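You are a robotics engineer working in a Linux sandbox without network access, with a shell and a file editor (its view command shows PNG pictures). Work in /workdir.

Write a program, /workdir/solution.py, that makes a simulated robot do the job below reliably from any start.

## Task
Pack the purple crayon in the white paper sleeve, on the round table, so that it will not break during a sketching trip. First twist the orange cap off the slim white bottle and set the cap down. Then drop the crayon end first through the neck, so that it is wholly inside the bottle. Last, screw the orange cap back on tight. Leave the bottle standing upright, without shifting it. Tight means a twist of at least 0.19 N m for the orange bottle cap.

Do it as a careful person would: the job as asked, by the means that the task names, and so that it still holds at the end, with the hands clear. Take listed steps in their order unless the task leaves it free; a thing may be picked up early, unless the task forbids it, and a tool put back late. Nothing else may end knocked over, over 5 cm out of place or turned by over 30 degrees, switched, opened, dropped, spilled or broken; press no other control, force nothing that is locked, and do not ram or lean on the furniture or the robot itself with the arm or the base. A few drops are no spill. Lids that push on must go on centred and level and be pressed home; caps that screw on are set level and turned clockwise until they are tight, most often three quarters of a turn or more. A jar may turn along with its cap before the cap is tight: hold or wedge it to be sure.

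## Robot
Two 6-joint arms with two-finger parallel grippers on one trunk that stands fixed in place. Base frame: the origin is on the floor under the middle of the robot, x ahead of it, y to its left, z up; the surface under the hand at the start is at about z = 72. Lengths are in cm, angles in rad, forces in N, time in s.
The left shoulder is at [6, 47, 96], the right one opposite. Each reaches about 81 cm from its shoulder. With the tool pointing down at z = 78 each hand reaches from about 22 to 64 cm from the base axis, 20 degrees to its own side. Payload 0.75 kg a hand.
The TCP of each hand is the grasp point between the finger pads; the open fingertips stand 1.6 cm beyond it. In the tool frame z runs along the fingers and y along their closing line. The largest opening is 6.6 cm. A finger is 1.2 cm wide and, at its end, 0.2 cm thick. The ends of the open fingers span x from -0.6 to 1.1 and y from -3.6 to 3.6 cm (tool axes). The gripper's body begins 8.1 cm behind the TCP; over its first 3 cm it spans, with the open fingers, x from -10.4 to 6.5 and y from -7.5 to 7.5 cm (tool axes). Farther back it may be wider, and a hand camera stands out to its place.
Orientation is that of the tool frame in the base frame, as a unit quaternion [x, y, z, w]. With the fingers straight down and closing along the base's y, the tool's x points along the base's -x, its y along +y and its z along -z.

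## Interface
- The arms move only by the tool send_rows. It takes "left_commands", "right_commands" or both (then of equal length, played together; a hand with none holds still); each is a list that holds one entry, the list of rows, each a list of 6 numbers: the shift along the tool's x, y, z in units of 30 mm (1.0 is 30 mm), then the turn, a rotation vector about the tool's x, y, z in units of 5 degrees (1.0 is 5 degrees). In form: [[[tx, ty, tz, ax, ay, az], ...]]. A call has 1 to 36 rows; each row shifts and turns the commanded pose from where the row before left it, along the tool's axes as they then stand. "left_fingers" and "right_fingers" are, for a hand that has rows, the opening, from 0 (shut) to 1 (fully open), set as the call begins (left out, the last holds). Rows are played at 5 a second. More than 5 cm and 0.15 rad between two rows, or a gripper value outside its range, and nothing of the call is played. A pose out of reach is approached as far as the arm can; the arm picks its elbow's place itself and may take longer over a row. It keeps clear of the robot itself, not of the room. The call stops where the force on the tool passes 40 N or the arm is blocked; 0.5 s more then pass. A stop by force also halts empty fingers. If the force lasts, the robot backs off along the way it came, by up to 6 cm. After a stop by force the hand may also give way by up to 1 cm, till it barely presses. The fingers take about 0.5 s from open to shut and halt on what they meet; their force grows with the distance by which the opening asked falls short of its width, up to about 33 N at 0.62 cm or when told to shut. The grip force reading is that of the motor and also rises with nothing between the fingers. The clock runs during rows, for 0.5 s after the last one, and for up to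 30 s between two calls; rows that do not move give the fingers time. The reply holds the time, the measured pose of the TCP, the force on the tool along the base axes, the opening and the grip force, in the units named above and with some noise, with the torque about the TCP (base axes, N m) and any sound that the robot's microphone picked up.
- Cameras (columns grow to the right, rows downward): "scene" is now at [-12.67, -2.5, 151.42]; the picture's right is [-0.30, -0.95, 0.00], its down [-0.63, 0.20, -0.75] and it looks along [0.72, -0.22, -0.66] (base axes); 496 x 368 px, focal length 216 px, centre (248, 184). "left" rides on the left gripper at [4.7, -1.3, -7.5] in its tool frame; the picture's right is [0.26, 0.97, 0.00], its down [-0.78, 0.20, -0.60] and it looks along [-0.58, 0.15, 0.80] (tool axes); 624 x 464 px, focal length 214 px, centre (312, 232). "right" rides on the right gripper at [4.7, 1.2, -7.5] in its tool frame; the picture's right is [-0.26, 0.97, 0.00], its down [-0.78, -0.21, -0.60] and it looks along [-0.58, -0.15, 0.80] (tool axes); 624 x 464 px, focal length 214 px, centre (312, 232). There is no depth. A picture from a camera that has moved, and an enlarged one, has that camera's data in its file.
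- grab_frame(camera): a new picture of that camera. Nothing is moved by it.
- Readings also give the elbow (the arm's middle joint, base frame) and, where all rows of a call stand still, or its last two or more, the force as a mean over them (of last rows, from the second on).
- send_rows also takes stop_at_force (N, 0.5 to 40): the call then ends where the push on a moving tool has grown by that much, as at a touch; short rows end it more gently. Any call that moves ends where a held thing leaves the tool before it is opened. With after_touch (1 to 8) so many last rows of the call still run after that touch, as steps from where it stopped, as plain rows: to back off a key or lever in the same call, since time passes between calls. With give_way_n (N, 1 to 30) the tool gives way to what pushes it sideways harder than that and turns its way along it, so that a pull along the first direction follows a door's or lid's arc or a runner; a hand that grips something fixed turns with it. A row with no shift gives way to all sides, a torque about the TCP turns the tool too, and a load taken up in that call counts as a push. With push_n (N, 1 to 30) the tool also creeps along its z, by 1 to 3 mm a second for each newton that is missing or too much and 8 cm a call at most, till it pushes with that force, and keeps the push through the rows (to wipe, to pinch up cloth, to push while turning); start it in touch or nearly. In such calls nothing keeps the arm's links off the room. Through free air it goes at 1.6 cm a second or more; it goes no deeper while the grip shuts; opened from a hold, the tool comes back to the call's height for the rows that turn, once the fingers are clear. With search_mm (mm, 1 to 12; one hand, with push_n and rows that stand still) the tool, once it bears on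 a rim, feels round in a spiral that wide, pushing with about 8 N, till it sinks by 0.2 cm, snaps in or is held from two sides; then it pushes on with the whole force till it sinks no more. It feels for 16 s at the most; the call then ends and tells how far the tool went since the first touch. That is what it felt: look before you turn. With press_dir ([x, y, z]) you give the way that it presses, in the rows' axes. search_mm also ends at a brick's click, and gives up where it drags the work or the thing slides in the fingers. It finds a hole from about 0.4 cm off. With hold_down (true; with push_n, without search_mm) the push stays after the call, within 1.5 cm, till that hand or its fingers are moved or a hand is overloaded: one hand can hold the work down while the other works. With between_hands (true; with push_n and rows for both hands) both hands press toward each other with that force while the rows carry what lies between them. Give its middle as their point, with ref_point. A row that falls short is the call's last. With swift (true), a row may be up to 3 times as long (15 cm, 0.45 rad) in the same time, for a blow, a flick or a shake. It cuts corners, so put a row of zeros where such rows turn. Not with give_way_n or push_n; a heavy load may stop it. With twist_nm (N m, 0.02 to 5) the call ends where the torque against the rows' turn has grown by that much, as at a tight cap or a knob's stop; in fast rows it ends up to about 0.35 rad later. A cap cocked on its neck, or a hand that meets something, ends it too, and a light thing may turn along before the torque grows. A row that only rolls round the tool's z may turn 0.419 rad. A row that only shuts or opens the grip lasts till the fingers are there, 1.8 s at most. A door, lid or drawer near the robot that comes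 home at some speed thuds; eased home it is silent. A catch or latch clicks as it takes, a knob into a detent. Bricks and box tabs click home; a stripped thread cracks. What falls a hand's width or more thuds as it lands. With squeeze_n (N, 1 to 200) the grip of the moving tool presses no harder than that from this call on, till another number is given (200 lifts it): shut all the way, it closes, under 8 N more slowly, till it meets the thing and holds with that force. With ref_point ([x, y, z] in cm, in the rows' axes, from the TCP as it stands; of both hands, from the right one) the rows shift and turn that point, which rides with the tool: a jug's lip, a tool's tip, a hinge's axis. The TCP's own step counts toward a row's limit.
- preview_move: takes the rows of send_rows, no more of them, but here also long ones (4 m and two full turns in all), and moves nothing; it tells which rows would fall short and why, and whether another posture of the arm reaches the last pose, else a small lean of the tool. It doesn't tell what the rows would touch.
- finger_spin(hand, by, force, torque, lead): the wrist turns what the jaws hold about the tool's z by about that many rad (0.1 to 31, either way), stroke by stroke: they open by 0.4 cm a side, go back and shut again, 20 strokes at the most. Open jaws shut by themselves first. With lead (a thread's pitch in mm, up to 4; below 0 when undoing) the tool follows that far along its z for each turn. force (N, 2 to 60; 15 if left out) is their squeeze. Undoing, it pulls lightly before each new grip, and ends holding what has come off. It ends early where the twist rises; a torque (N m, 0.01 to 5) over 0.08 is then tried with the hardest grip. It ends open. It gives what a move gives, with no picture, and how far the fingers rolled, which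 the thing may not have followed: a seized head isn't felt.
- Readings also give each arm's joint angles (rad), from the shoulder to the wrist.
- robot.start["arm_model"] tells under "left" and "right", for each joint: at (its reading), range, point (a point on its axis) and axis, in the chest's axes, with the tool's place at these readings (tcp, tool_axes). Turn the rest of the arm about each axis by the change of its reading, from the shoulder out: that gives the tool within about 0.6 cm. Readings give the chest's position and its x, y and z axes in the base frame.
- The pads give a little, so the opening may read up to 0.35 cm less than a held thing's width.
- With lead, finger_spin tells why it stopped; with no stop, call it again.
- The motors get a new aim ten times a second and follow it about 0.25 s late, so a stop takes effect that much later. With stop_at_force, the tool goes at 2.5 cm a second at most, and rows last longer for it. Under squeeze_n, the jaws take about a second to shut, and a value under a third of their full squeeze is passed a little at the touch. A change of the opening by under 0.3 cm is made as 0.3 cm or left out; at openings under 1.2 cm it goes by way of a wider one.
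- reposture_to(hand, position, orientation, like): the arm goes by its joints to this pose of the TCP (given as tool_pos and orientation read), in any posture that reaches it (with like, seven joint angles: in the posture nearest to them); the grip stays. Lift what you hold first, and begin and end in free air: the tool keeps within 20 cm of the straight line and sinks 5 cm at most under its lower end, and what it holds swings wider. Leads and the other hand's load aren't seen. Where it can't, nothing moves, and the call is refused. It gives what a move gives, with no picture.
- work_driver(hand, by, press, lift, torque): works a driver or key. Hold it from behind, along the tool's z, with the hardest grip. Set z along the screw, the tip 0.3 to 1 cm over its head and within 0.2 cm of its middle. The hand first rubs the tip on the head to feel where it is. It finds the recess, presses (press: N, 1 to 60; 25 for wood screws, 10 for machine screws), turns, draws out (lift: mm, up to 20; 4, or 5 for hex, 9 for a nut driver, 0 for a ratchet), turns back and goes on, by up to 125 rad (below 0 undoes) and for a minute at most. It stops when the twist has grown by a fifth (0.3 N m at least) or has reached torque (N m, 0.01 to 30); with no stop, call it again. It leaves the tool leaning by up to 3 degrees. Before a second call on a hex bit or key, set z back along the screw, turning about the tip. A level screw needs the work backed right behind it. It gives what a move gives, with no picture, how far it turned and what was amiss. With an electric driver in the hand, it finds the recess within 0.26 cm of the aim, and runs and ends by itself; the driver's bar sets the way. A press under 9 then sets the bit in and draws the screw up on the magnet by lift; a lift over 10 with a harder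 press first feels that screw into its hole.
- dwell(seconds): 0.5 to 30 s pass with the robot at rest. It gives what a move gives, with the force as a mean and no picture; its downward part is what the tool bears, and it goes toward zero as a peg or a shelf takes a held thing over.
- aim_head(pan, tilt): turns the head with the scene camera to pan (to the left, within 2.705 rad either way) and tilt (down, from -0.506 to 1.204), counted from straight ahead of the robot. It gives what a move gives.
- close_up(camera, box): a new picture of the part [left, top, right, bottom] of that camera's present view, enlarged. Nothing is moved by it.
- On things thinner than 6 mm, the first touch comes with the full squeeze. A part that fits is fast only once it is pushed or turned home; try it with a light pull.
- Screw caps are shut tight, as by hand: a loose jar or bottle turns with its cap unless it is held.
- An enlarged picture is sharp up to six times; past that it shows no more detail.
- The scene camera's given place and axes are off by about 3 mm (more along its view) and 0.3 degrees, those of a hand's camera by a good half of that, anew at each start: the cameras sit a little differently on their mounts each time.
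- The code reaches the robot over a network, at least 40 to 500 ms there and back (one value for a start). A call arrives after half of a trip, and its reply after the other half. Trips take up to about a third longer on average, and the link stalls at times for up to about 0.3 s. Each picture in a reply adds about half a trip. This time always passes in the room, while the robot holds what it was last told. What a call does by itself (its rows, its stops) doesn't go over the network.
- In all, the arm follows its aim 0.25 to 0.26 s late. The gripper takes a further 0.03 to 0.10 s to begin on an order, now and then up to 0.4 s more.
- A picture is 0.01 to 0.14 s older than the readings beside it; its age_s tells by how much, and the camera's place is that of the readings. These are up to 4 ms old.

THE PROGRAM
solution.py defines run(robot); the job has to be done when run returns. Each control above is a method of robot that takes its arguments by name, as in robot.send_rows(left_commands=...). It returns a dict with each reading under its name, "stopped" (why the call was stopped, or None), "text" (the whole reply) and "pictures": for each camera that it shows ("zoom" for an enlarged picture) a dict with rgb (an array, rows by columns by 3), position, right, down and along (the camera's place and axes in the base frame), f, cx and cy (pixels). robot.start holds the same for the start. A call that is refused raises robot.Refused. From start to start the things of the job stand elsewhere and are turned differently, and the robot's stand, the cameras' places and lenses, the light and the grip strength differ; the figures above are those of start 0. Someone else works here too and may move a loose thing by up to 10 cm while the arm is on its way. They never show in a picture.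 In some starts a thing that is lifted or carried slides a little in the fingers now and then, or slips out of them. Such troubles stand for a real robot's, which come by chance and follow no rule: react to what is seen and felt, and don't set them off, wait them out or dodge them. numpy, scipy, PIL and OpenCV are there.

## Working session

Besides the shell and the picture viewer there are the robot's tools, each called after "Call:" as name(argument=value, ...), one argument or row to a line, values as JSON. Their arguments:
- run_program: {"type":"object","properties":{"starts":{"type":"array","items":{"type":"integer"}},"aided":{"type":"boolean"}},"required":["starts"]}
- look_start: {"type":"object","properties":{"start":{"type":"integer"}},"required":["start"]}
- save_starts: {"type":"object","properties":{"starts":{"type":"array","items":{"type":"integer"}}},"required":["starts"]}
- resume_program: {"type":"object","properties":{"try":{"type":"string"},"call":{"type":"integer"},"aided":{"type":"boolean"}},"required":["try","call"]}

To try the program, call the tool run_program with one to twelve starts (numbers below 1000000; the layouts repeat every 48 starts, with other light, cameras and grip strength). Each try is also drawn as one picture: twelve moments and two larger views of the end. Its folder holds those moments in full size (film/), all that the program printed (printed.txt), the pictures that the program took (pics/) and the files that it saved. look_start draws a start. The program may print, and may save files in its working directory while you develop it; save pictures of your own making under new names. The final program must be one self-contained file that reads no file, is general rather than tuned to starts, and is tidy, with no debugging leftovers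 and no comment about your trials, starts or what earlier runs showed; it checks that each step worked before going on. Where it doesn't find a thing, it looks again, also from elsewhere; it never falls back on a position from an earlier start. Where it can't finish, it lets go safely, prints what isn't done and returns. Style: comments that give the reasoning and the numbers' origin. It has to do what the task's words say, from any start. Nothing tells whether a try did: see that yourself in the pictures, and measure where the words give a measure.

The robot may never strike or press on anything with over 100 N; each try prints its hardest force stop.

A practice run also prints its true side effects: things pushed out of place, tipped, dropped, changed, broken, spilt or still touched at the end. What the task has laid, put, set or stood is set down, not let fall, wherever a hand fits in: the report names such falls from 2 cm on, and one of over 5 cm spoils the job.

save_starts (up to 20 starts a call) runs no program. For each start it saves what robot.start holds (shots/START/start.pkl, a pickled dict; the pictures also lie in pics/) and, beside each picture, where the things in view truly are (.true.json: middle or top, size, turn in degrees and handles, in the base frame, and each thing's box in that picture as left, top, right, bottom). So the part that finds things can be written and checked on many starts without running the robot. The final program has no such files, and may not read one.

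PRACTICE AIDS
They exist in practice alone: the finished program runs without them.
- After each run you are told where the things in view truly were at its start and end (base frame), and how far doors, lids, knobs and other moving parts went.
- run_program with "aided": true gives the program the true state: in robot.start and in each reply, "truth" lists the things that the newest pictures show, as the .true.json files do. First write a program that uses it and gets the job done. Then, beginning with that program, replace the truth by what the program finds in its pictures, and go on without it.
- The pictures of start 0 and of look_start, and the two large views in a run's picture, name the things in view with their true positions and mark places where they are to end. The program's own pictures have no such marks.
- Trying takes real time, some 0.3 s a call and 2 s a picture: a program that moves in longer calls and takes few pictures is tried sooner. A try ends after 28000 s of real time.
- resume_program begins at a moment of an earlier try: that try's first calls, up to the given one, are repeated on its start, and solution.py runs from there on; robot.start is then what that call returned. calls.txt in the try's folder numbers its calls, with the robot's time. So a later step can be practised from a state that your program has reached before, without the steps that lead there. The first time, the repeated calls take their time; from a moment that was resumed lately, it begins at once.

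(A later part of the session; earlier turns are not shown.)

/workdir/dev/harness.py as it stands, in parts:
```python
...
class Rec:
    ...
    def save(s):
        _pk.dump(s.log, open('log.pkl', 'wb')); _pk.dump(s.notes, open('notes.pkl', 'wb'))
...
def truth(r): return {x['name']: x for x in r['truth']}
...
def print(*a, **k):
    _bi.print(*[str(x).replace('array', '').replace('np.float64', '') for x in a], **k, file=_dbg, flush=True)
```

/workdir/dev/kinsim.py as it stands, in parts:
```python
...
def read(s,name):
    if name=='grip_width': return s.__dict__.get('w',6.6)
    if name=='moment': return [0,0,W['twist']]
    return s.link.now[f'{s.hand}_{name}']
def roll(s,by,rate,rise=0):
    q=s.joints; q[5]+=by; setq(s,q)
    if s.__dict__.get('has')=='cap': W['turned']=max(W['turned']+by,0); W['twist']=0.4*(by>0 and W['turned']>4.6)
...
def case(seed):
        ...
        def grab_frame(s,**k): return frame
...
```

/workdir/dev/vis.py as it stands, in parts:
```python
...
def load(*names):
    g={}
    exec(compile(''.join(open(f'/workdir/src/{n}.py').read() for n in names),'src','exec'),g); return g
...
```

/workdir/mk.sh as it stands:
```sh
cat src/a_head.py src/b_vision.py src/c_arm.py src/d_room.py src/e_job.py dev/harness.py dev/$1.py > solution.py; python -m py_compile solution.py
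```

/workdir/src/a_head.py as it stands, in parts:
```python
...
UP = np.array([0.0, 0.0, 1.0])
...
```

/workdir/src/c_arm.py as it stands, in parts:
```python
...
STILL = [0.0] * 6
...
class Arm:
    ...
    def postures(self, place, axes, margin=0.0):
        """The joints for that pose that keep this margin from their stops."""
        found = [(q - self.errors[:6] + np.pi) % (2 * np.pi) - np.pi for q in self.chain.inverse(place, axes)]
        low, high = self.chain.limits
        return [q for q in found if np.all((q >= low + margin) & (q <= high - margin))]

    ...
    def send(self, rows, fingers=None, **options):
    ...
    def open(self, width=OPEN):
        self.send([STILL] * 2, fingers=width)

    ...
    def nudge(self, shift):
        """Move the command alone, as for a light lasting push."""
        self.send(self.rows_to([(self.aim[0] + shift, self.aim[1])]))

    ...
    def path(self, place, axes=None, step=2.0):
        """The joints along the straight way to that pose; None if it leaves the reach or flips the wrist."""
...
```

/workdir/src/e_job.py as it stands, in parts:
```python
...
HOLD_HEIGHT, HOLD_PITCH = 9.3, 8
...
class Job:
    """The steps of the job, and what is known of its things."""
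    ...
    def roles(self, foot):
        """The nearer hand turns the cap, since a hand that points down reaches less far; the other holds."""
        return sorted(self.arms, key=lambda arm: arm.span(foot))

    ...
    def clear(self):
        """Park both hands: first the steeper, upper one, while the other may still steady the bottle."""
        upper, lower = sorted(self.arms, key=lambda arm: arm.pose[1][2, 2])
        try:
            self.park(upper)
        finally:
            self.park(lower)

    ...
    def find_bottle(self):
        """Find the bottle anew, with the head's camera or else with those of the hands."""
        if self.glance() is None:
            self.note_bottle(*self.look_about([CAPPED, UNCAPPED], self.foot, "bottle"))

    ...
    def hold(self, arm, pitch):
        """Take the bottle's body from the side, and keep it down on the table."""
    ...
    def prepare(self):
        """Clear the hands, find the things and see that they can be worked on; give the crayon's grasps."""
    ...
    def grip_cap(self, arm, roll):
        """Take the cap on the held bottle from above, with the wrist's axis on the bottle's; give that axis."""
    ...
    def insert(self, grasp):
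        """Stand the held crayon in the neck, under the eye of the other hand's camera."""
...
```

```bash
cd /workdir; grep -E "   turn|hold left|seated|broke" runs/080_start84/dbg.txt | cut -c1-200; python - <<'E'
import pickle, numpy as np
np.set_printoptions(suppress=True, precision=2, linewidth=200)
log=pickle.load(open('runs/080_start84/log.pkl','rb'))
for i in list(range(73,82))+list(range(206,224)):
    n,_,k,r=log[i]
    if 'right_moment' in r: print(i,n[:4],'RM',r['right_moment'],'LM',r['left_moment'],'LF',r['left_contact_force'],'q6',r['right_joint angles'][6],'Lq',r['left_joint angles'][4:], r['left_grip_width'], r['left_grip_force'], r['right_grip_width'], r['right_grip_force'])
E
cat dev/untwist.py; cat dev/an59.py
```

```text
#67 hold left t 79.6 pos [ 42.86 -15.98  81.6 ] F [-4.5, 5.1, 4.0] M [0.33, 0.34, 0.07] w 2.63 33.4 q [1.038, 1.166, 0.0, 1.065, -0.019, -0.508, -0.07]
#81 broke right t 97.2 pos [ 42.44 -15.76  87.38] F [-3.9, -2.3, -0.1] M [0.09, 0.01, -0.04] w 2.96 32.8 q [0.677, 0.513, 0.0, 1.463, 0.058, 1.152, 1.803]
#173 hold left t 209.1 pos [ 42.78 -15.83  81.58] F [-10.0, 17.8, 8.8] M [0.17, 0.12, -0.03] w 2.74 33.3 q [1.04, 1.161, 0.0, 1.077, -0.007, -0.517, -0.075]
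#191 seated 13.49 right t 230.7 pos [ 42.92 -15.84  87.4 ] F [1.2, 0.0, 3.0] M [0.04, -0.15, 0.01] w 3.0 32.7 q [0.672, 0.534, 0.0, 1.424, 0.051, 1.187, -2.8]
   turn 0.30 twist -0.01 z 87.37 [-5.5, -5.4, 0.6]
   turn 0.60 twist 0.04 z 87.38 [-10.3, -9.4, 0.0]
   turn 0.90 twist 0.06 z 87.37 [0.0, -1.4, 2.3]
   turn 1.20 twist 0.14 z 87.30 [4.8, 3.0, 2.0]
   turn 1.50 twist 0.10 z 87.27 [0.0, -0.3, 0.2]
   turn 1.80 twist 0.13 z 87.28 [1.0, 0.6, 0.9]
   turn 2.10 twist 0.09 z 87.27 [-3.7, -1.9, -0.8]
   turn 2.40 twist 0.06 z 87.26 [-8.9, -7.6, -0.1]
   turn 2.70 twist 0.13 z 87.26 [3.3, 3.4, 1.8]
   turn 3.00 twist 0.09 z 87.23 [3.1, 1.7, 1.3]
   turn 3.30 twist 0.07 z 87.23 [-4.1, -3.2, -0.2]
   turn 3.60 twist 0.08 z 87.23 [-6.4, -4.1, -0.2]
   turn 3.90 twist 0.04 z 87.22 [-3.3, -3.8, -0.6]
   turn 4.20 twist 0.07 z 87.22 [3.7, 1.8, -0.4]
   turn 4.50 twist 0.27 z 87.21 [-0.6, -3.1, 0.6]
   turn 4.58 twist 0.28 z 87.21 [-6.7, -6.9, -0.4]
   turn 4.66 twist 0.37 z 87.21 [0.6, -1.1, 0.8]
   turn 4.74 twist 0.15 z 87.21 [-1.7, -0.8, 0.3]
   turn 4.82 twist 0.20 z 87.23 [-2.5, -1.2, 0.0]
   turn 4.90 twist 0.34 z 87.22 [-2.4, 0.3, 0.5]
   turn 4.98 twist 0.31 z 87.21 [-2.6, 0.0, -0.1]
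   turn 5.06 twist 0.27 z 87.20 [1.4, 3.4, -0.8]
   turn 5.14 twist 0.31 z 87.21 [2.5, 3.6, -0.1]
73 send RM [-0.05, 0.2, -0.04] LM [0.21, 0.23, 0.08] LF [-2.7, 3.2, 3.4] q6 2.801 Lq [-0.019, -0.51, -0.07] 2.63 33.0 6.59 0.0
74 send RM [-0.01, 0.26, -0.03] LM [0.23, 0.19, 0.09] LF [-2.6, 2.7, 3.3] q6 2.8 Lq [-0.019, -0.51, -0.07] 2.63 32.9 2.96 32.8
75 send RM [-0.32, 0.58, 0.07] LM [0.03, 0.08, -0.12] LF [-1.7, 4.4, 4.3] q6 2.8 Lq [-0.019, -0.51, -0.066] 2.63 32.7 2.96 32.9
76 send RM [-0.3, 0.33, -0.38] LM [0.19, 0.02, 0.3] LF [-1.7, 3.0, 2.5] q6 2.623 Lq [-0.019, -0.511, -0.068] 2.59 32.2 2.96 32.7
77 send RM [0.36, 0.03, -0.26] LM [0.13, -0.06, 0.13] LF [-4.6, 9.7, 4.2] q6 2.419 Lq [-0.009, -0.511, -0.08] 2.59 33.0 2.96 32.9
78 send RM [0.41, -0.01, -0.11] LM [0.19, -0.02, 0.07] LF [-3.9, 8.8, 4.4] q6 2.204 Lq [-0.009, -0.511, -0.086] 2.59 33.0 2.96 33.3
79 send RM [0.26, 0.17, -0.11] LM [0.21, -0.03, 0.04] LF [-4.3, 7.2, 4.6] q6 2.004 Lq [-0.009, -0.511, -0.086] 2.59 33.5 2.96 33.0
80 send RM [0.51, -0.24, -0.09] LM [0.03, 0.01, 0.04] LF [-3.8, 6.8, 4.2] q6 2.004 Lq [-0.009, -0.513, -0.082] 2.59 33.0 2.96 33.5
81 send RM [0.09, 0.01, -0.04] LM [0.01, -0.05, 0.03] LF [-3.6, 6.1, 3.4] q6 1.803 Lq [-0.009, -0.513, -0.079] 2.59 33.0 2.96 32.8
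206 send RM [0.15, -0.21, 0.07] LM [0.09, 0.0, -0.09] LF [0.0, 0.2, 1.1] q6 0.494 Lq [-0.007, -0.522, -0.079] 2.7 32.3 3.0 33.1
207 send RM [0.29, -0.33, 0.08] LM [0.07, 0.06, -0.07] LF [-0.1, 1.2, 1.0] q6 0.798 Lq [-0.007, -0.522, -0.077] 2.7 32.1 3.0 32.8
208 send RM [0.31, -0.37, 0.04] LM [0.0, 0.08, 0.0] LF [0.3, -0.3, 1.4] q6 1.098 Lq [-0.005, -0.522, -0.075] 2.7 32.1 3.0 33.4
209 send RM [0.02, 0.02, 0.07] LM [-0.08, 0.08, -0.05] LF [-0.1, -1.0, 1.6] q6 1.398 Lq [-0.005, -0.522, -0.07] 2.7 32.2 3.0 33.4
210 send RM [0.08, 0.02, 0.27] LM [-0.05, 0.21, -0.26] LF [0.2, -0.9, 0.8] q6 1.684 Lq [-0.005, -0.522, -0.068] 2.7 32.2 3.0 32.6
211 send RM [0.22, -0.16, 0.28] LM [0.0, 0.19, -0.33] LF [0.5, 0.5, 1.6] q6 1.761 Lq [-0.005, -0.522, -0.068] 2.7 32.5 3.0 33.0
212 send RM [0.0, 0.11, 0.37] LM [-0.16, 0.17, -0.25] LF [0.5, -0.1, 0.9] q6 1.834 Lq [-0.005, -0.522, -0.07] 2.7 32.7 3.0 32.9
213 send RM [0.13, -0.15, 0.15] LM [-0.07, 0.14, -0.15] LF [-0.7, -0.2, 0.7] q6 1.929 Lq [-0.005, -0.522, -0.07] 2.63 29.7 3.0 32.7
214 send RM [0.16, -0.2, 0.2] LM [0.01, 0.15, -0.2] LF [-0.5, -0.3, 0.5] q6 2.002 Lq [-0.005, -0.522, -0.07] 2.63 28.3 3.0 33.3
215 send RM [0.09, -0.24, 0.34] LM [-0.05, 0.17, -0.31] LF [-0.1, -0.8, 1.3] q6 2.082 Lq [-0.005, -0.522, -0.07] 2.59 28.1 3.0 33.0
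216 send RM [0.17, -0.29, 0.31] LM [-0.03, 0.22, -0.33] LF [1.5, -1.0, 1.1] q6 2.157 Lq [-0.005, -0.522, -0.07] 2.55 27.5 3.0 32.7
217 send RM [-0.06, -0.08, 0.27] LM [-0.09, 0.1, -0.21] LF [-0.6, -1.3, 1.1] q6 2.244 Lq [-0.005, -0.522, -0.07] 2.55 27.3 3.0 32.8
218 send RM [0.08, 0.18, 0.31] LM [-0.37, -0.03, -0.28] LF [-1.9, 4.7, 2.5] q6 2.318 Lq [-0.005, -0.522, -0.07] 2.52 32.5 3.0 32.9
220 send RM [0.31, -0.21, -0.26] LM [-0.23, -0.09, 0.06] LF [-2.5, 4.5, 2.7] q6 2.309 Lq [-0.005, -0.522, -0.07] 2.52 32.5 3.0 33.4
221 send RM [0.17, -0.07, -0.07] LM [-0.38, -0.14, 0.02] LF [-2.9, 4.4, 1.8] q6 2.3 Lq [-0.005, -0.52, -0.075] 2.52 32.1 6.59 0.0
222 send RM [0.14, -0.32, 0.01] LM [-0.28, -0.17, -0.04] LF [-2.2, 4.3, 1.4] q6 2.3 Lq [-0.005, -0.52, -0.075] 2.52 32.1 6.59 0.0
223 repo RM [0.18, -0.19, -0.05] LM [-0.23, -0.13, 0.0] LF [-2.5, 3.6, 2.0] q6 0.044 Lq [-0.005, -0.52, -0.075] 2.52 32.3 6.59 0.2

_job = [None]; _init = Job.__init__
def init(self, robot):
    _init(self, robot); _job[0] = self
Job.__init__ = init
_tighten = Job.tighten
def tighten(self, arm):
    turned = _tighten(self, arm)
    self.regrip(arm, 1.0)
    arm.nudge(-0.5 * UP)
    out = []
    for i in range(30):
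        arm.roll(-0.03, 0.03)
        out.append(arm.read('moment')[2])
    print('UNTWIST', out); tr(self.link, 1)
    raise SystemExit
Job.tighten = tighten
_run = run
def run(robot):
    robot=Rec(robot)
    try: _run(robot)
    except SystemExit: pass
    finally: robot.save()
import sys; sys.path.insert(0,'/workdir/dev')
from rerun import *
import glob
g=program(); View=g['View']
items={}
for d in sorted(glob.glob('/workdir/runs/0[2-9]*')):
    n=int(d.split('start')[1])
    if n in items: continue
    try: log=pickle.load(open(d+'/log.pkl','rb'))
    except Exception: continue
    i=next((i for i,e in enumerate(log) if e[0]=='grab_frame'),None)
    if i is None or 'truth' not in log[0][3]: continue
    items[n]=(log[0][3],log[i][3],{t['name']:t for t in log[0][3]['truth']})
pickle.dump(items,open('/workdir/dev/allsurveys.pkl','wb'))
for n,(start,fr,T) in sorted(items.items()):
    v=View(fr['pictures']['scene']); rgb=cv2.GaussianBlur(v.rgb,(0,0),0.8)
    cells=g['around'](np.array([43,-10,72.]),11,0.4)
    foot=np.array(T['empty varnish bottle']['centre'][:2]+[72.]); cr=np.array(T['crayon']['centre'])
    uv=v.pixel(cells); ok=np.min(g['cdist'](uv,v.pixel(np.linspace(foot,foot+16*g['UP'],20))),1)>9
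    ok&=g['norm'](cells-cr,axis=1)>7
    c=v.sample(uv[ok],rgb); p=v.sample(v.pixel(g['around'](np.array([5,0,0.]),10,1)+[0,0,10]),rgb)
    pm=np.median(p,0); rg=(c[:,0]+8)/(c[:,1]+8); pl=g['pale'](c); m=c[:,1]<200
    print(n,'plat',pm.round(),'cloth pale %.2f %.2f rg %.2f %.2f'%(*np.percentile(pl[m],[50,99.5]),*np.percentile(rg[m],[50,99.5])),'bright %.2f'%(1-m.mean()), 'over',np.mean(pl>np.interp(c[:,1],(170,245),(0.84,1.02))).round(3), 'rg-max', np.max(rg-np.interp(c[:,1],(170,245),(0.88,1.02))).round(2))
```

```bash
cd /workdir; cat > dev/an94.py <<'E'
import glob, re, numpy as np
rows=[]
for f in sorted(glob.glob('runs/0[5-9]*/dbg.txt')):
    t=open(f).read()
    tw=[(float(a),float(b)) for a,b in re.findall(r'turn ([\d.]+) twist ([-\d.]+)',t)]
    if len(tw)<8: continue
    a=np.array(tw); i=max([0]+[k for k in range(1,len(a)) if a[k,0]<a[k-1,0]]); a=a[i:]
    free=a[(a[:,0]<4.1)&(a[:,0]>1),1]
    if len(free)<4: continue
    top=np.sort(a[:,1])[::-1]
    m=re.findall(r"\('empty ', \[[^\]]*\], ([-\d.]+)",t[t.rfind('seated'):])
    spin=(float(m[0])-float(m[1])+180)%360-180 if len(m)>1 else np.nan
    rows.append((top[0]-free.mean(),f.split('/')[1],free.mean(),free.std(),top[:3],spin))
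rows.sort(key=lambda r:r[0])
for r in rows[:12]: print('%.2f %s free %.2f±%.2f'%r[:4],r[4],'spin',r[5])
print(len(rows),np.percentile([r[0] for r in rows],[5,25,50,75,95]).round(2),np.nanpercentile([r[5] for r in rows],[5,25,50,75,95]))
E
python dev/an94.py
cat > dev/probe2.py <<'E'

def run(robot):
    robot = Rec(robot)
    s = robot.start
    def show(r, tag):
        g = robot.grab_frame(camera='scene')
        T = truth(g)
        print(tag, 'M', r['right_moment'][2], 'LM', r['left_moment'][2], 'q6', r['right_joint angles'][6], [(T[k]['yaw']) for k in ('empty varnish bottle', 'orange bottle cap') if k in T])
    show(s, 'start')
    row = [0., 0., 0., 0., 0., float(np.degrees(-0.03) / 5)]
    for i in range(36):
        r = robot.send_rows(right_commands=[[row] + [STILL] * 2])
        show(r, i)
E
sh mk.sh probe2
```

```text
0.27 079_start77 free 0.11±0.04 [0.38 0.35 0.32] spin 7.0
0.28 080_start84 free 0.09±0.03 [0.37 0.34 0.31] spin 25.0
0.29 069_start207 free 0.10±0.05 [0.39 0.32 0.3 ] spin 0.0
0.29 068_start197 free 0.09±0.02 [0.38 0.37 0.31] spin 4.0
0.29 064_start1508 free 0.09±0.01 [0.38 0.31 0.14] spin 0.0
0.29 058_start117 free 0.09±0.03 [0.38 0.32 0.31] spin 0.0
0.29 059_start112 free 0.11±0.04 [0.4  0.25 0.23] spin 0.0
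0.30 062_start153 free 0.08±0.04 [0.38 0.32 0.31] spin 4.0
0.30 070_start162 free 0.08±0.02 [0.38 0.33 0.26] spin 5.0
0.30 060_start114 free 0.10±0.03 [0.4  0.32 0.24] spin 5.0
0.30 059_start110 free 0.08±0.04 [0.38 0.32 0.12] spin 0.0
0.30 063_start149 free 0.08±0.04 [0.38 0.28 0.24] spin 3.0
110 [0.3  0.32 0.34 0.36 0.4 ] [ 0.    0.    1.    4.   10.55]
```

Call:
resume_program(
  try="080_start84",
  call=218,
  aided=true,
)

```text
start 84: the program ran to its end; ended at 313 s after 73 calls; force stops 0; side effects: varnish bottle is still touched; varnish bottle/cap is still touched; picture: runs/081_start84/film.png
truly, at the start (base frame, cm): empty varnish bottle middle [49.8, -16.5, 79.5], turned 169.0 degrees; crayon middle [52.4, -6.2, 72.4], turned -169.0 degrees; orange bottle cap middle [49.8, -16.5, 86.6], turned 169.0 degrees; white bottle cap middle [30.0, -40.0, 73.1], turned -135.0 degrees; narrow white paintbrush middle [62.2, 11.1, 79.2], turned -157.0 degrees; black round paintbrush middle [67.0, 8.5, 84.4], turned -153.0 degrees
truly, at the end (base frame, cm): empty varnish bottle middle [43.2, -16.2, 79.5], turned -180.0 degrees; crayon middle [43.1, -16.2, 77.0], turned 79.0 degrees; orange bottle cap middle [42.7, -15.8, 87.3], turned -40.0 degrees; white bottle cap middle [30.0, -40.0, 73.1], turned -135.0 degrees; linseed oil bottle middle [72.8, -12.8, 79.1], turned -170.0 degrees; dark putty eraser middle [69.0, -2.8, 72.9]; narrow white paintbrush middle [62.2, 11.1, 79.2], turned -157.0 degrees; paint tube middle [65.2, -38.9, 72.7], turned 131.0 degrees; tube cap middle [68.8, -35.8, 73.1], turned 131.0 degrees; black round paintbrush middle [67.0, 8.5, 84.4], turned -153.0 degrees; wide white paintbrush middle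 [65.2, 11.2, 79.3], turned -138.0 degrees; charcoal box middle [74.1, -29.5, 73.0], turned -123.0 degrees; fine round paintbrush middle [67.3, 9.6, 83.2], turned -130.0 degrees; paint tube middle [66.6, -40.8, 72.7], turned 131.0 degrees; paint tube middle [54.6, -48.5, 72.7], turned 130.0 degrees; red brush pot middle [63.2, 12.6, 77.0], turned -135.0 degrees
truly, parts that move: charcoal box tray slides from 0 (shut) to 82 (open) mm: 0 at the start, 0 to 0 on the way, 0 at the end
```

```bash
cd /workdir; d=$(ls -d runs/* | tail -1); echo $d; cut -c1-330 $d/dbg.txt; cat $d/printed.txt
```

```text
runs/081_start84
start M 0.07 LM -0.01 q6 2.334 [180.0, -102.0]
0 M -0.12 LM 0.0 q6 2.325 [180.0, -101.0]
1 M -0.1 LM -0.03 q6 2.293 [180.0, -99.0]
2 M -0.02 LM 0.05 q6 2.253 [180.0, -97.0]
3 M -0.09 LM -0.02 q6 2.236 [180.0, -96.0]
4 M -0.06 LM -0.03 q6 2.196 [180.0, -94.0]
5 M -0.06 LM 0.0 q6 2.168 [180.0, -92.0]
6 M -0.07 LM -0.03 q6 2.136 [180.0, -90.0]
7 M 0.03 LM 0.05 q6 2.101 [180.0, -88.0]
8 M -0.04 LM -0.01 q6 2.08 [180.0, -87.0]
9 M -0.07 LM -0.05 q6 2.049 [180.0, -85.0]
10 M -0.05 LM -0.03 q6 2.019 [180.0, -83.0]
11 M 0.0 LM 0.0 q6 1.986 [180.0, -82.0]
12 M 0.0 LM 0.06 q6 1.958 [180.0, -80.0]
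13 M 0.0 LM 0.0 q6 1.922 [180.0, -78.0]
14 M -0.09 LM 0.02 q6 1.902 [180.0, -77.0]
15 M -0.11 LM 0.09 q6 1.869 [180.0, -75.0]
16 M -0.09 LM 0.02 q6 1.84 [180.0, -73.0]
17 M -0.12 LM 0.03 q6 1.812 [180.0, -72.0]
18 M -0.13 LM 0.02 q6 1.784 [180.0, -70.0]
19 M -0.07 LM -0.02 q6 1.752 [180.0, -68.0]
20 M -0.09 LM 0.01 q6 1.723 [180.0, -66.0]
21 M -0.07 LM -0.01 q6 1.693 [180.0, -65.0]
22 M -0.03 LM 0.0 q6 1.662 [180.0, -63.0]
23 M -0.12 LM 0.0 q6 1.632 [180.0, -61.0]
24 M 0.02 LM 0.02 q6 1.593 [180.0, -59.0]
25 M -0.09 LM -0.01 q6 1.573 [180.0, -58.0]
26 M -0.09 LM 0.02 q6 1.538 [180.0, -56.0]
27 M -0.1 LM -0.02 q6 1.508 [180.0, -54.0]
28 M 0.01 LM -0.03 q6 1.471 [180.0, -52.0]
29 M -0.1 LM 0.02 q6 1.452 [180.0, -51.0]
30 M -0.11 LM 0.05 q6 1.421 [180.0, -49.0]
31 M -0.04 LM 0.04 q6 1.393 [180.0, -47.0]
32 M -0.11 LM 0.0 q6 1.363 [180.0, -46.0]
33 M -0.15 LM 0.05 q6 1.332 [-180.0, -44.0]
34 M 0.01 LM 0.01 q6 1.299 [-180.0, -42.0]
35 M -0.09 LM -0.03 q6 1.271 [-180.0, -40.0]
```

```bash
cd /workdir; cat > dev/capacity.py <<'E'

def _go(robot):
    job = Job(robot)
    job.prepare()
    turner, holder = job.roles(job.foot)
    order = np.random.default_rng(int(job.foot[0] * 100)).permutation(8) % 4
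    for c in order:
        job.hold(holder, HOLD_PITCH)
        if c > 0: holder.send([STILL] * 2, fingers=0, squeeze_n=200)
        if c == 2: holder.nudge(-0.8 * UP)
        axis = job.grip_cap(turner, -1.0)
        if c > 0: turner.send([STILL] * 2, fingers=0, squeeze_n=200)
        if c == 3: turner.nudge(-0.6 * axis)
        out = []
        robot.grab_frame(camera='scene'); T0 = truth(robot.log[-1][3])
        for i in range(10):
            turner.roll(0.08, 0.1)
            out.append((turner.read('moment')[2], -holder.read('moment')[2], holder.read('grip_force'), holder.read('grip_width'), holder.read('contact_force')[2]))
        robot.grab_frame(camera='scene'); T1 = truth(robot.log[-1][3])
        out = np.array(out)
        d = [T1[k]['yaw'] - T0[k]['yaw'] if k in T0 and k in T1 else None for k in ('empty varnish bottle', 'orange bottle cap')]
        print('COND', c, 'turner', out[:, 0], 'mean', out[2:].mean(0), 'w', out[0, 3], out[-1, 3], d)
        turner.roll(-0.05, 0.1)
        job.clear(); job.find_bottle()
def run(robot):
    robot = Rec(robot)
    try: _go(robot)
    finally: robot.save()
E
sh mk.sh capacity
```

```text
(no output)
```

Call:
run_program(
  starts=[1,13,84,10],
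  aided=true,
)

```text
start 1: the program ran to its end; ended at 496 s after 342 calls; force stops 0; side effects: varnish bottle was pushed out of place; picture: runs/082_start1/film.png
truly, at the start (base frame, cm): empty varnish bottle middle [38.5, -16.3, 79.5], turned 172.0 degrees; crayon middle [53.0, -12.5, 72.4], turned -70.0 degrees; orange bottle cap middle [38.5, -16.3, 86.6], turned 172.0 degrees; white bottle cap middle [33.5, -43.6, 73.1], turned -135.0 degrees; water tub middle [43.3, -62.5, 78.2], turned -153.0 degrees; narrow white paintbrush middle [65.7, 7.6, 79.2], turned -157.0 degrees; paint tube middle [58.1, -52.1, 72.7], turned 130.0 degrees
truly, at the end (base frame, cm): empty varnish bottle middle [36.1, -10.3, 79.5], turned -137.0 degrees; crayon middle [53.0, -12.5, 72.4], turned -70.0 degrees; white bottle cap middle [33.5, -43.6, 73.1], turned -135.0 degrees; orange bottle cap middle [36.1, -10.3, 86.6], turned -137.0 degrees; water tub middle [43.3, -62.5, 78.2], turned -153.0 degrees

start 13: the program ran to its end; ended at 547 s after 340 calls; force stops 0; side effects: varnish bottle was pushed out of place; picture: runs/082_start13/film.png
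truly, at the start (base frame, cm): empty varnish bottle middle [41.5, -10.8, 79.5], turned -142.0 degrees; crayon middle [48.8, 3.0, 72.4], turned -17.0 degrees; orange bottle cap middle [41.5, -10.8, 86.6], turned -142.0 degrees
truly, at the end (base frame, cm): empty varnish bottle middle [38.7, -5.7, 79.5], turned -97.0 degrees; crayon middle [48.8, 3.0, 72.4], turned -17.0 degrees; white bottle cap middle [33.5, -43.6, 73.1], turned -135.0 degrees; orange bottle cap middle [38.7, -5.7, 86.6], turned -97.0 degrees; water tub middle [43.3, -62.5, 78.2], turned -153.0 degrees

start 84: the program ran to its end; ended at 445 s after 361 calls; force stops 0; side effects: none; picture: runs/082_start84/film.png
truly, at the start (base frame, cm): empty varnish bottle middle [49.8, -16.5, 79.5], turned 169.0 degrees; crayon middle [52.4, -6.2, 72.4], turned -169.0 degrees; orange bottle cap middle [49.8, -16.5, 86.6], turned 169.0 degrees; white bottle cap middle [30.0, -40.0, 73.1], turned -135.0 degrees; narrow white paintbrush middle [62.2, 11.1, 79.2], turned -157.0 degrees; black round paintbrush middle [67.0, 8.5, 84.4], turned -153.0 degrees
truly, at the end (base frame, cm): empty varnish bottle middle [42.2, -11.9, 79.5], turned -106.0 degrees; crayon middle [52.4, -6.2, 72.4], turned -169.0 degrees; white bottle cap middle [30.0, -40.0, 73.1], turned -135.0 degrees; orange bottle cap middle [42.2, -11.9, 86.6], turned -106.0 degrees; water tub middle [39.7, -59.0, 78.2], turned -153.0 degrees; paint tube middle [54.6, -48.5, 72.7], turned 130.0 degrees
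truly, parts that move: charcoal box tray slides from 0 (shut) to 82 (open) mm: 0 at the start, 0 to 0 on the way, 0 at the end

start 10: the program ran to its end; ended at 495 s after 338 calls; force stops 0; side effects: varnish bottle was pushed out of place; picture: runs/082_start10/film.png
truly, at the start (base frame, cm): empty varnish bottle middle [36.7, -15.6, 79.5], turned 69.0 degrees; crayon middle [49.6, 2.8, 72.4], turned -30.0 degrees; orange bottle cap middle [36.7, -15.6, 86.6], turned 69.0 degrees; white bottle cap middle [30.0, -47.1, 73.1], turned -135.0 degrees; narrow white paintbrush middle [62.2, 4.0, 79.2], turned -157.0 degrees; wide orange flat paintbrush middle [65.4, 11.1, 83.9], turned -107.0 degrees; black round paintbrush middle [67.0, 1.4, 84.4], turned -153.0 degrees; capped round paintbrush middle [68.4, 2.9, 85.7], turned -147.0 degrees; wide white paintbrush middle [65.2, 4.1, 79.3], turned -138.0 degrees; dark flat paintbrush middle [66.9, 9.7, 83.5], turned -115.0 degrees; fine round paintbrush middle [67.3, 2.5, 83.2], turned -130.0 degrees; small dark flat paintbrush middle [66.5, 8.9, 81.7], turned -114.0 degrees; brown round paintbrush middle [67.7, 2.9, 82.8], turned -130.0 degrees; medium flat paintbrush middle [67.2, 7.9, 82.1], turned -99.0 degrees
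truly, at the end (base frame, cm): empty varnish bottle middle [32.9, -9.7, 79.5], turned 130.0 degrees; crayon middle [49.6, 2.8, 72.4], turned -30.0 degrees; white bottle cap middle [30.0, -47.1, 73.1], turned -135.0 degrees; orange bottle cap middle [32.9, -9.7, 86.6], turned 130.0 degrees; water tub middle [39.7, -66.0, 78.2], turned -153.0 degrees
```

```bash
cd /workdir; for d in $(ls -d runs/08[23]* | tail -4); do echo $d; grep -E "COND" $d/dbg.txt | sort | cut -c1-200; grep -E "heard" $d/dbg.txt; cat $d/printed.txt | tail -3; done
```

```text
runs/082_start1
COND 0 turner [0.14 0.21 0.26 0.4  0.43 0.29 0.42 0.53 0.37 0.37] mean [ 0.38  0.27 26.35  2.55  2.74] w 2.7 2.47 [-41.0, -42.0]
COND 0 turner [0.33 0.35 0.44 0.55 0.37 0.42 0.31 0.53 0.35 0.43] mean [ 0.43  0.41 28.93  2.54  2.11] w 2.64 2.5 [-30.0, -30.0]
COND 1 turner [0.18 0.32 0.4  0.45 0.55 0.35 0.5  0.36 0.37 0.53] mean [ 0.44  0.37 29.01  2.53  2.04] w 2.67 2.46 [-42.0, -43.0]
COND 1 turner [0.31 0.45 0.4  0.36 0.42 0.4  0.45 0.43 0.4  0.41] mean [ 0.41  0.41 29.07  2.55  3.34] w 2.65 2.52 [-44.0, -44.0]
COND 2 turner [0.32 0.5  0.53 0.33 0.31 0.41 0.57 0.43 0.37 0.48] mean [ 0.43  0.33 29.    2.53  5.22] w 2.6 2.48 [-37.0, -38.0]
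COND 2 turner [0.33 0.4  0.33 0.37 0.48 0.28 0.43 0.43 0.38 0.39] mean [ 0.39  0.3  25.77  2.52  5.81] w 2.65 2.44 [-43.0, -43.0]
COND 3 turner [-0.03  0.26  0.36  0.34  0.33  0.37  0.33  0.46  0.4   0.55] mean [ 0.39  0.35 24.33  2.56  1.79] w 2.68 2.54 [-37.0, -37.0]
COND 3 turner [0.42 0.2  0.27 0.45 0.29 0.25 0.39 0.32 0.41 0.45] mean [ 0.35  0.3  25.65  2.56  0.69] w 2.74 2.52 [-41.0, -41.0]
runs/082_start10
COND 0 turner [0.39 0.54 0.41 0.54 0.49 0.37 0.43 0.53 0.53 0.45] mean [ 0.47  0.35 32.91  2.45  3.84] w 2.54 2.42 [-35.0, -35.0]
COND 0 turner [0.61 0.34 0.34 0.51 0.47 0.49 0.48 0.43 0.36 0.55] mean [ 0.45  0.35 32.96  2.5   2.39] w 2.57 2.46 [-41.0, -41.0]
COND 1 turner [0.39 0.38 0.48 0.49 0.44 0.48 0.4  0.5  0.63 0.57] mean [ 0.5   0.38 32.92  2.5   3.01] w 2.63 2.5 [-41.0, -41.0]
COND 1 turner [0.42 0.47 0.4  0.42 0.47 0.48 0.32 0.42 0.42 0.41] mean [ 0.42  0.35 32.86  2.46  2.38] w 2.56 2.38 [-43.0, -43.0]
COND 2 turner [0.48 0.6  0.55 0.72 0.38 0.42 0.57 0.42 0.52 0.44] mean [ 0.5   0.42 33.04  2.53  5.76] w 2.57 2.48 [-31.0, -31.0]
COND 2 turner [0.67 0.54 0.56 0.33 0.5  0.54 0.38 0.49 0.41 0.28] mean [ 0.44  0.36 31.14  2.53  5.79] w 2.58 2.46 [-29.0, -30.0]
COND 3 turner [0.5  0.46 0.35 0.42 0.42 0.44 0.44 0.4  0.36 0.31] mean [ 0.39  0.4  28.79  2.47  1.83] w 2.59 2.39 [-44.0, -44.0]
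COND 3 turner [0.54 0.56 0.41 0.51 0.39 0.51 0.49 0.47 0.38 0.43] mean [ 0.45  0.34 32.92  2.49  1.21] w 2.59 2.42 [319.0, 319.0]
runs/082_start13
COND 0 turner [0.18 0.38 0.36 0.5  0.6  0.29 0.41 0.54 0.32 0.49] mean [ 0.44  0.35 33.16  2.55  2.19] w 2.68 2.5 [318.0, 318.0]
COND 0 turner [0.37 0.38 0.36 0.25 0.49 0.43 0.36 0.38 0.39 0.4 ] mean [ 0.38  0.33 33.12  2.45  1.93] w 2.57 2.38 [-43.0, -44.0]
COND 1 turner [0.34 0.6  0.3  0.46 0.55 0.34 0.47 0.58 0.31 0.44] mean [ 0.43  0.35 33.14  2.52  2.09] w 2.6 2.46 [-43.0, -43.0]
COND 1 turner [0.38 0.42 0.56 0.52 0.54 0.69 0.28 0.38 0.53 0.44] mean [ 0.49  0.4  33.16  2.55  1.05] w 2.63 2.52 [-31.0, -31.0]
COND 2 turner [0.17 0.47 0.56 0.3  0.41 0.48 0.4  0.38 0.47 0.43] mean [ 0.43  0.32 33.1   2.55  5.2 ] w 2.64 2.52 [-36.0, -36.0]
COND 2 turner [0.43 0.26 0.28 0.44 0.42 0.47 0.31 0.48 0.52 0.33] mean [ 0.41  0.35 33.19  2.51  5.01] w 2.62 2.45 [-35.0, -35.0]
COND 3 turner [0.1  0.41 0.33 0.33 0.38 0.25 0.35 0.45 0.26 0.27] mean [ 0.33  0.3  29.03  2.52  2.51] w 2.65 2.45 [-42.0, -42.0]
COND 3 turner [0.34 0.62 0.38 0.27 0.45 0.54 0.43 0.42 0.46 0.42] mean [ 0.42  0.33 33.06  2.51  1.6 ] w 2.58 2.45 [-42.0, -43.0]
runs/082_start84
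COND 0 turner [0.11 0.2  0.42 0.47 0.5  0.6  0.37 0.5  0.62 0.39] mean [ 0.48  0.38 32.96  2.57  3.8 ] w 2.66 2.55 [-33.0, -33.0]
COND 0 turner [0.46 0.52 0.32 0.43 0.42 0.31 0.45 0.42 0.27 0.32] mean [ 0.37  0.34 33.14  2.49  3.46] w 2.59 2.41 [-35.0, -36.0]
COND 1 turner [0.28 0.27 0.4  0.43 0.33 0.37 0.25 0.33 0.45 0.42] mean [ 0.37  0.32 29.28  2.51  3.41] w 2.63 2.44 [-36.0, -37.0]
COND 1 turner [0.39 0.15 0.22 0.46 0.3  0.4  0.47 0.35 0.44 0.35] mean [ 0.37  0.33 29.14  2.55  2.99] w 2.74 2.52 [-42.0, -43.0]
COND 2 turner [0.15 0.24 0.44 0.59 0.35 0.26 0.53 0.47 0.41 0.41] mean [ 0.43  0.36 32.94  2.55  5.25] w 2.66 2.52 [-39.0, -39.0]
COND 2 turner [0.35 0.51 0.31 0.35 0.48 0.49 0.44 0.6  0.53 0.55] mean [ 0.47  0.34 33.15  2.53  8.68] w 2.59 2.52 [-31.0, -31.0]
COND 3 turner [0.33 0.33 0.62 0.5  0.61 0.45 0.37 0.4  0.39 0.26] mean [ 0.45  0.37 32.99  2.52  3.7 ] w 2.59 2.44 [-31.0, -32.0]
COND 3 turner [0.51 0.42 0.58 0.38 0.41 0.51 0.31 0.37 0.55 0.35] mean [ 0.43  0.34 32.74  2.53  2.3 ] w 2.66 2.44 [-43.0, -42.0]
```

```bash
cd /workdir; cat > dev/an95.py <<'E'
import sys; sys.path.insert(0,'/workdir/dev')
from kinsim import *
np.set_printoptions(suppress=True, precision=2, linewidth=200)
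_gc=Job.grip_crayon
def gc(self,grasp):
    a=grasp.arm
    print(a.hand,round(grasp.cost,2),grasp.tilt,grasp.end,grasp.skew,round(grasp.gap,1),'foot',self.foot)
    try: return _gc(self,grasp)
    except Trouble:
        print('  at',a.joints,'low',a.postures(grasp.place,grasp.axes),'high',a.postures(grasp.place+8*UP,grasp.axes)); raise
Job.grip_crayon=gc
print(case(int(sys.argv[1]))[1])
E
python dev/an95.py 3080
```

```text
left 2.62 14 1 0 5.0 foot [39.9   4.72 72.  ]
  at [-0.66  0.58  1.59 -0.18  0.7   3.04] low [array([-0.66,  0.75,  1.6 ,  2.91, -0.53, -0.04])] high [array([-0.66,  0.58,  1.59, -0.18,  0.7 ,  3.04]), array([-0.66,  0.58,  1.59,  2.96, -0.7 , -0.1 ])]
left 3.23 14 1 0 5.0 foot [39.9   4.72 72.  ]
  at [-0.66  0.58  1.59 -0.18  0.7   3.04] low [array([-0.66,  0.75,  1.6 ,  2.91, -0.53, -0.04])] high [array([-0.66,  0.58,  1.59, -0.18,  0.7 ,  3.04]), array([-0.66,  0.58,  1.59,  2.96, -0.7 , -0.1 ])]
left 3.83 14 1 0 5.0 foot [39.9   4.72 72.  ]
  at [-0.66  0.58  1.59 -0.18  0.7   3.04] low [array([-0.66,  0.75,  1.6 ,  2.91, -0.53, -0.04])] high [array([-0.66,  0.58,  1.59, -0.18,  0.7 ,  3.04]), array([-0.66,  0.58,  1.59,  2.96, -0.7 , -0.1 ])]
left 4.42 14 1 0 5.0 foot [39.9   4.72 72.  ]
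  at [-0.66  0.58  1.59 -0.18  0.7   3.04] low [array([-0.66,  0.75,  1.6 ,  2.91, -0.53, -0.04])] high [array([-0.66,  0.58,  1.59, -0.18,  0.7 ,  3.04]), array([-0.66,  0.58,  1.59,  2.96, -0.7 , -0.1 ])]
left 5.03 14 1 0 5.0 foot [39.9   4.72 72.  ]
  at [-0.66  0.58  1.59 -0.18  0.7   3.04] low [array([-0.66,  0.75,  1.6 ,  2.91, -0.53, -0.04])] high [array([-0.66,  0.58,  1.59, -0.18,  0.7 ,  3.04]), array([-0.66,  0.58,  1.59,  2.96, -0.7 , -0.1 ])]
3080 layout 206 foot [39.9  4.7] crayon [46.4 12.8] yaw -26 moved to None
```

```bash
cd /workdir && ls && wc -l src/*.py && cat final.sh mk.sh
```

```text
__pycache__
dev
final.sh
lay.py
m.png
m2.png
m_010_start17.png
m_010_start19.png
mk.sh
mont.py
old
pics
runs
shots
solution.py
src
start0
  109 src/a_head.py
  309 src/b_vision.py
  356 src/c_arm.py
   83 src/d_room.py
  824 src/e_job.py
 1681 total
cat src/a_head.py src/b_vision.py src/c_arm.py src/d_room.py src/e_job.py | grep -v '# dbg$' > ${1:-solution.py}; python -m py_compile ${1:-solution.py}
cat src/a_head.py src/b_vision.py src/c_arm.py src/d_room.py src/e_job.py dev/harness.py dev/$1.py > solution.py; python -m py_compile solution.py
```

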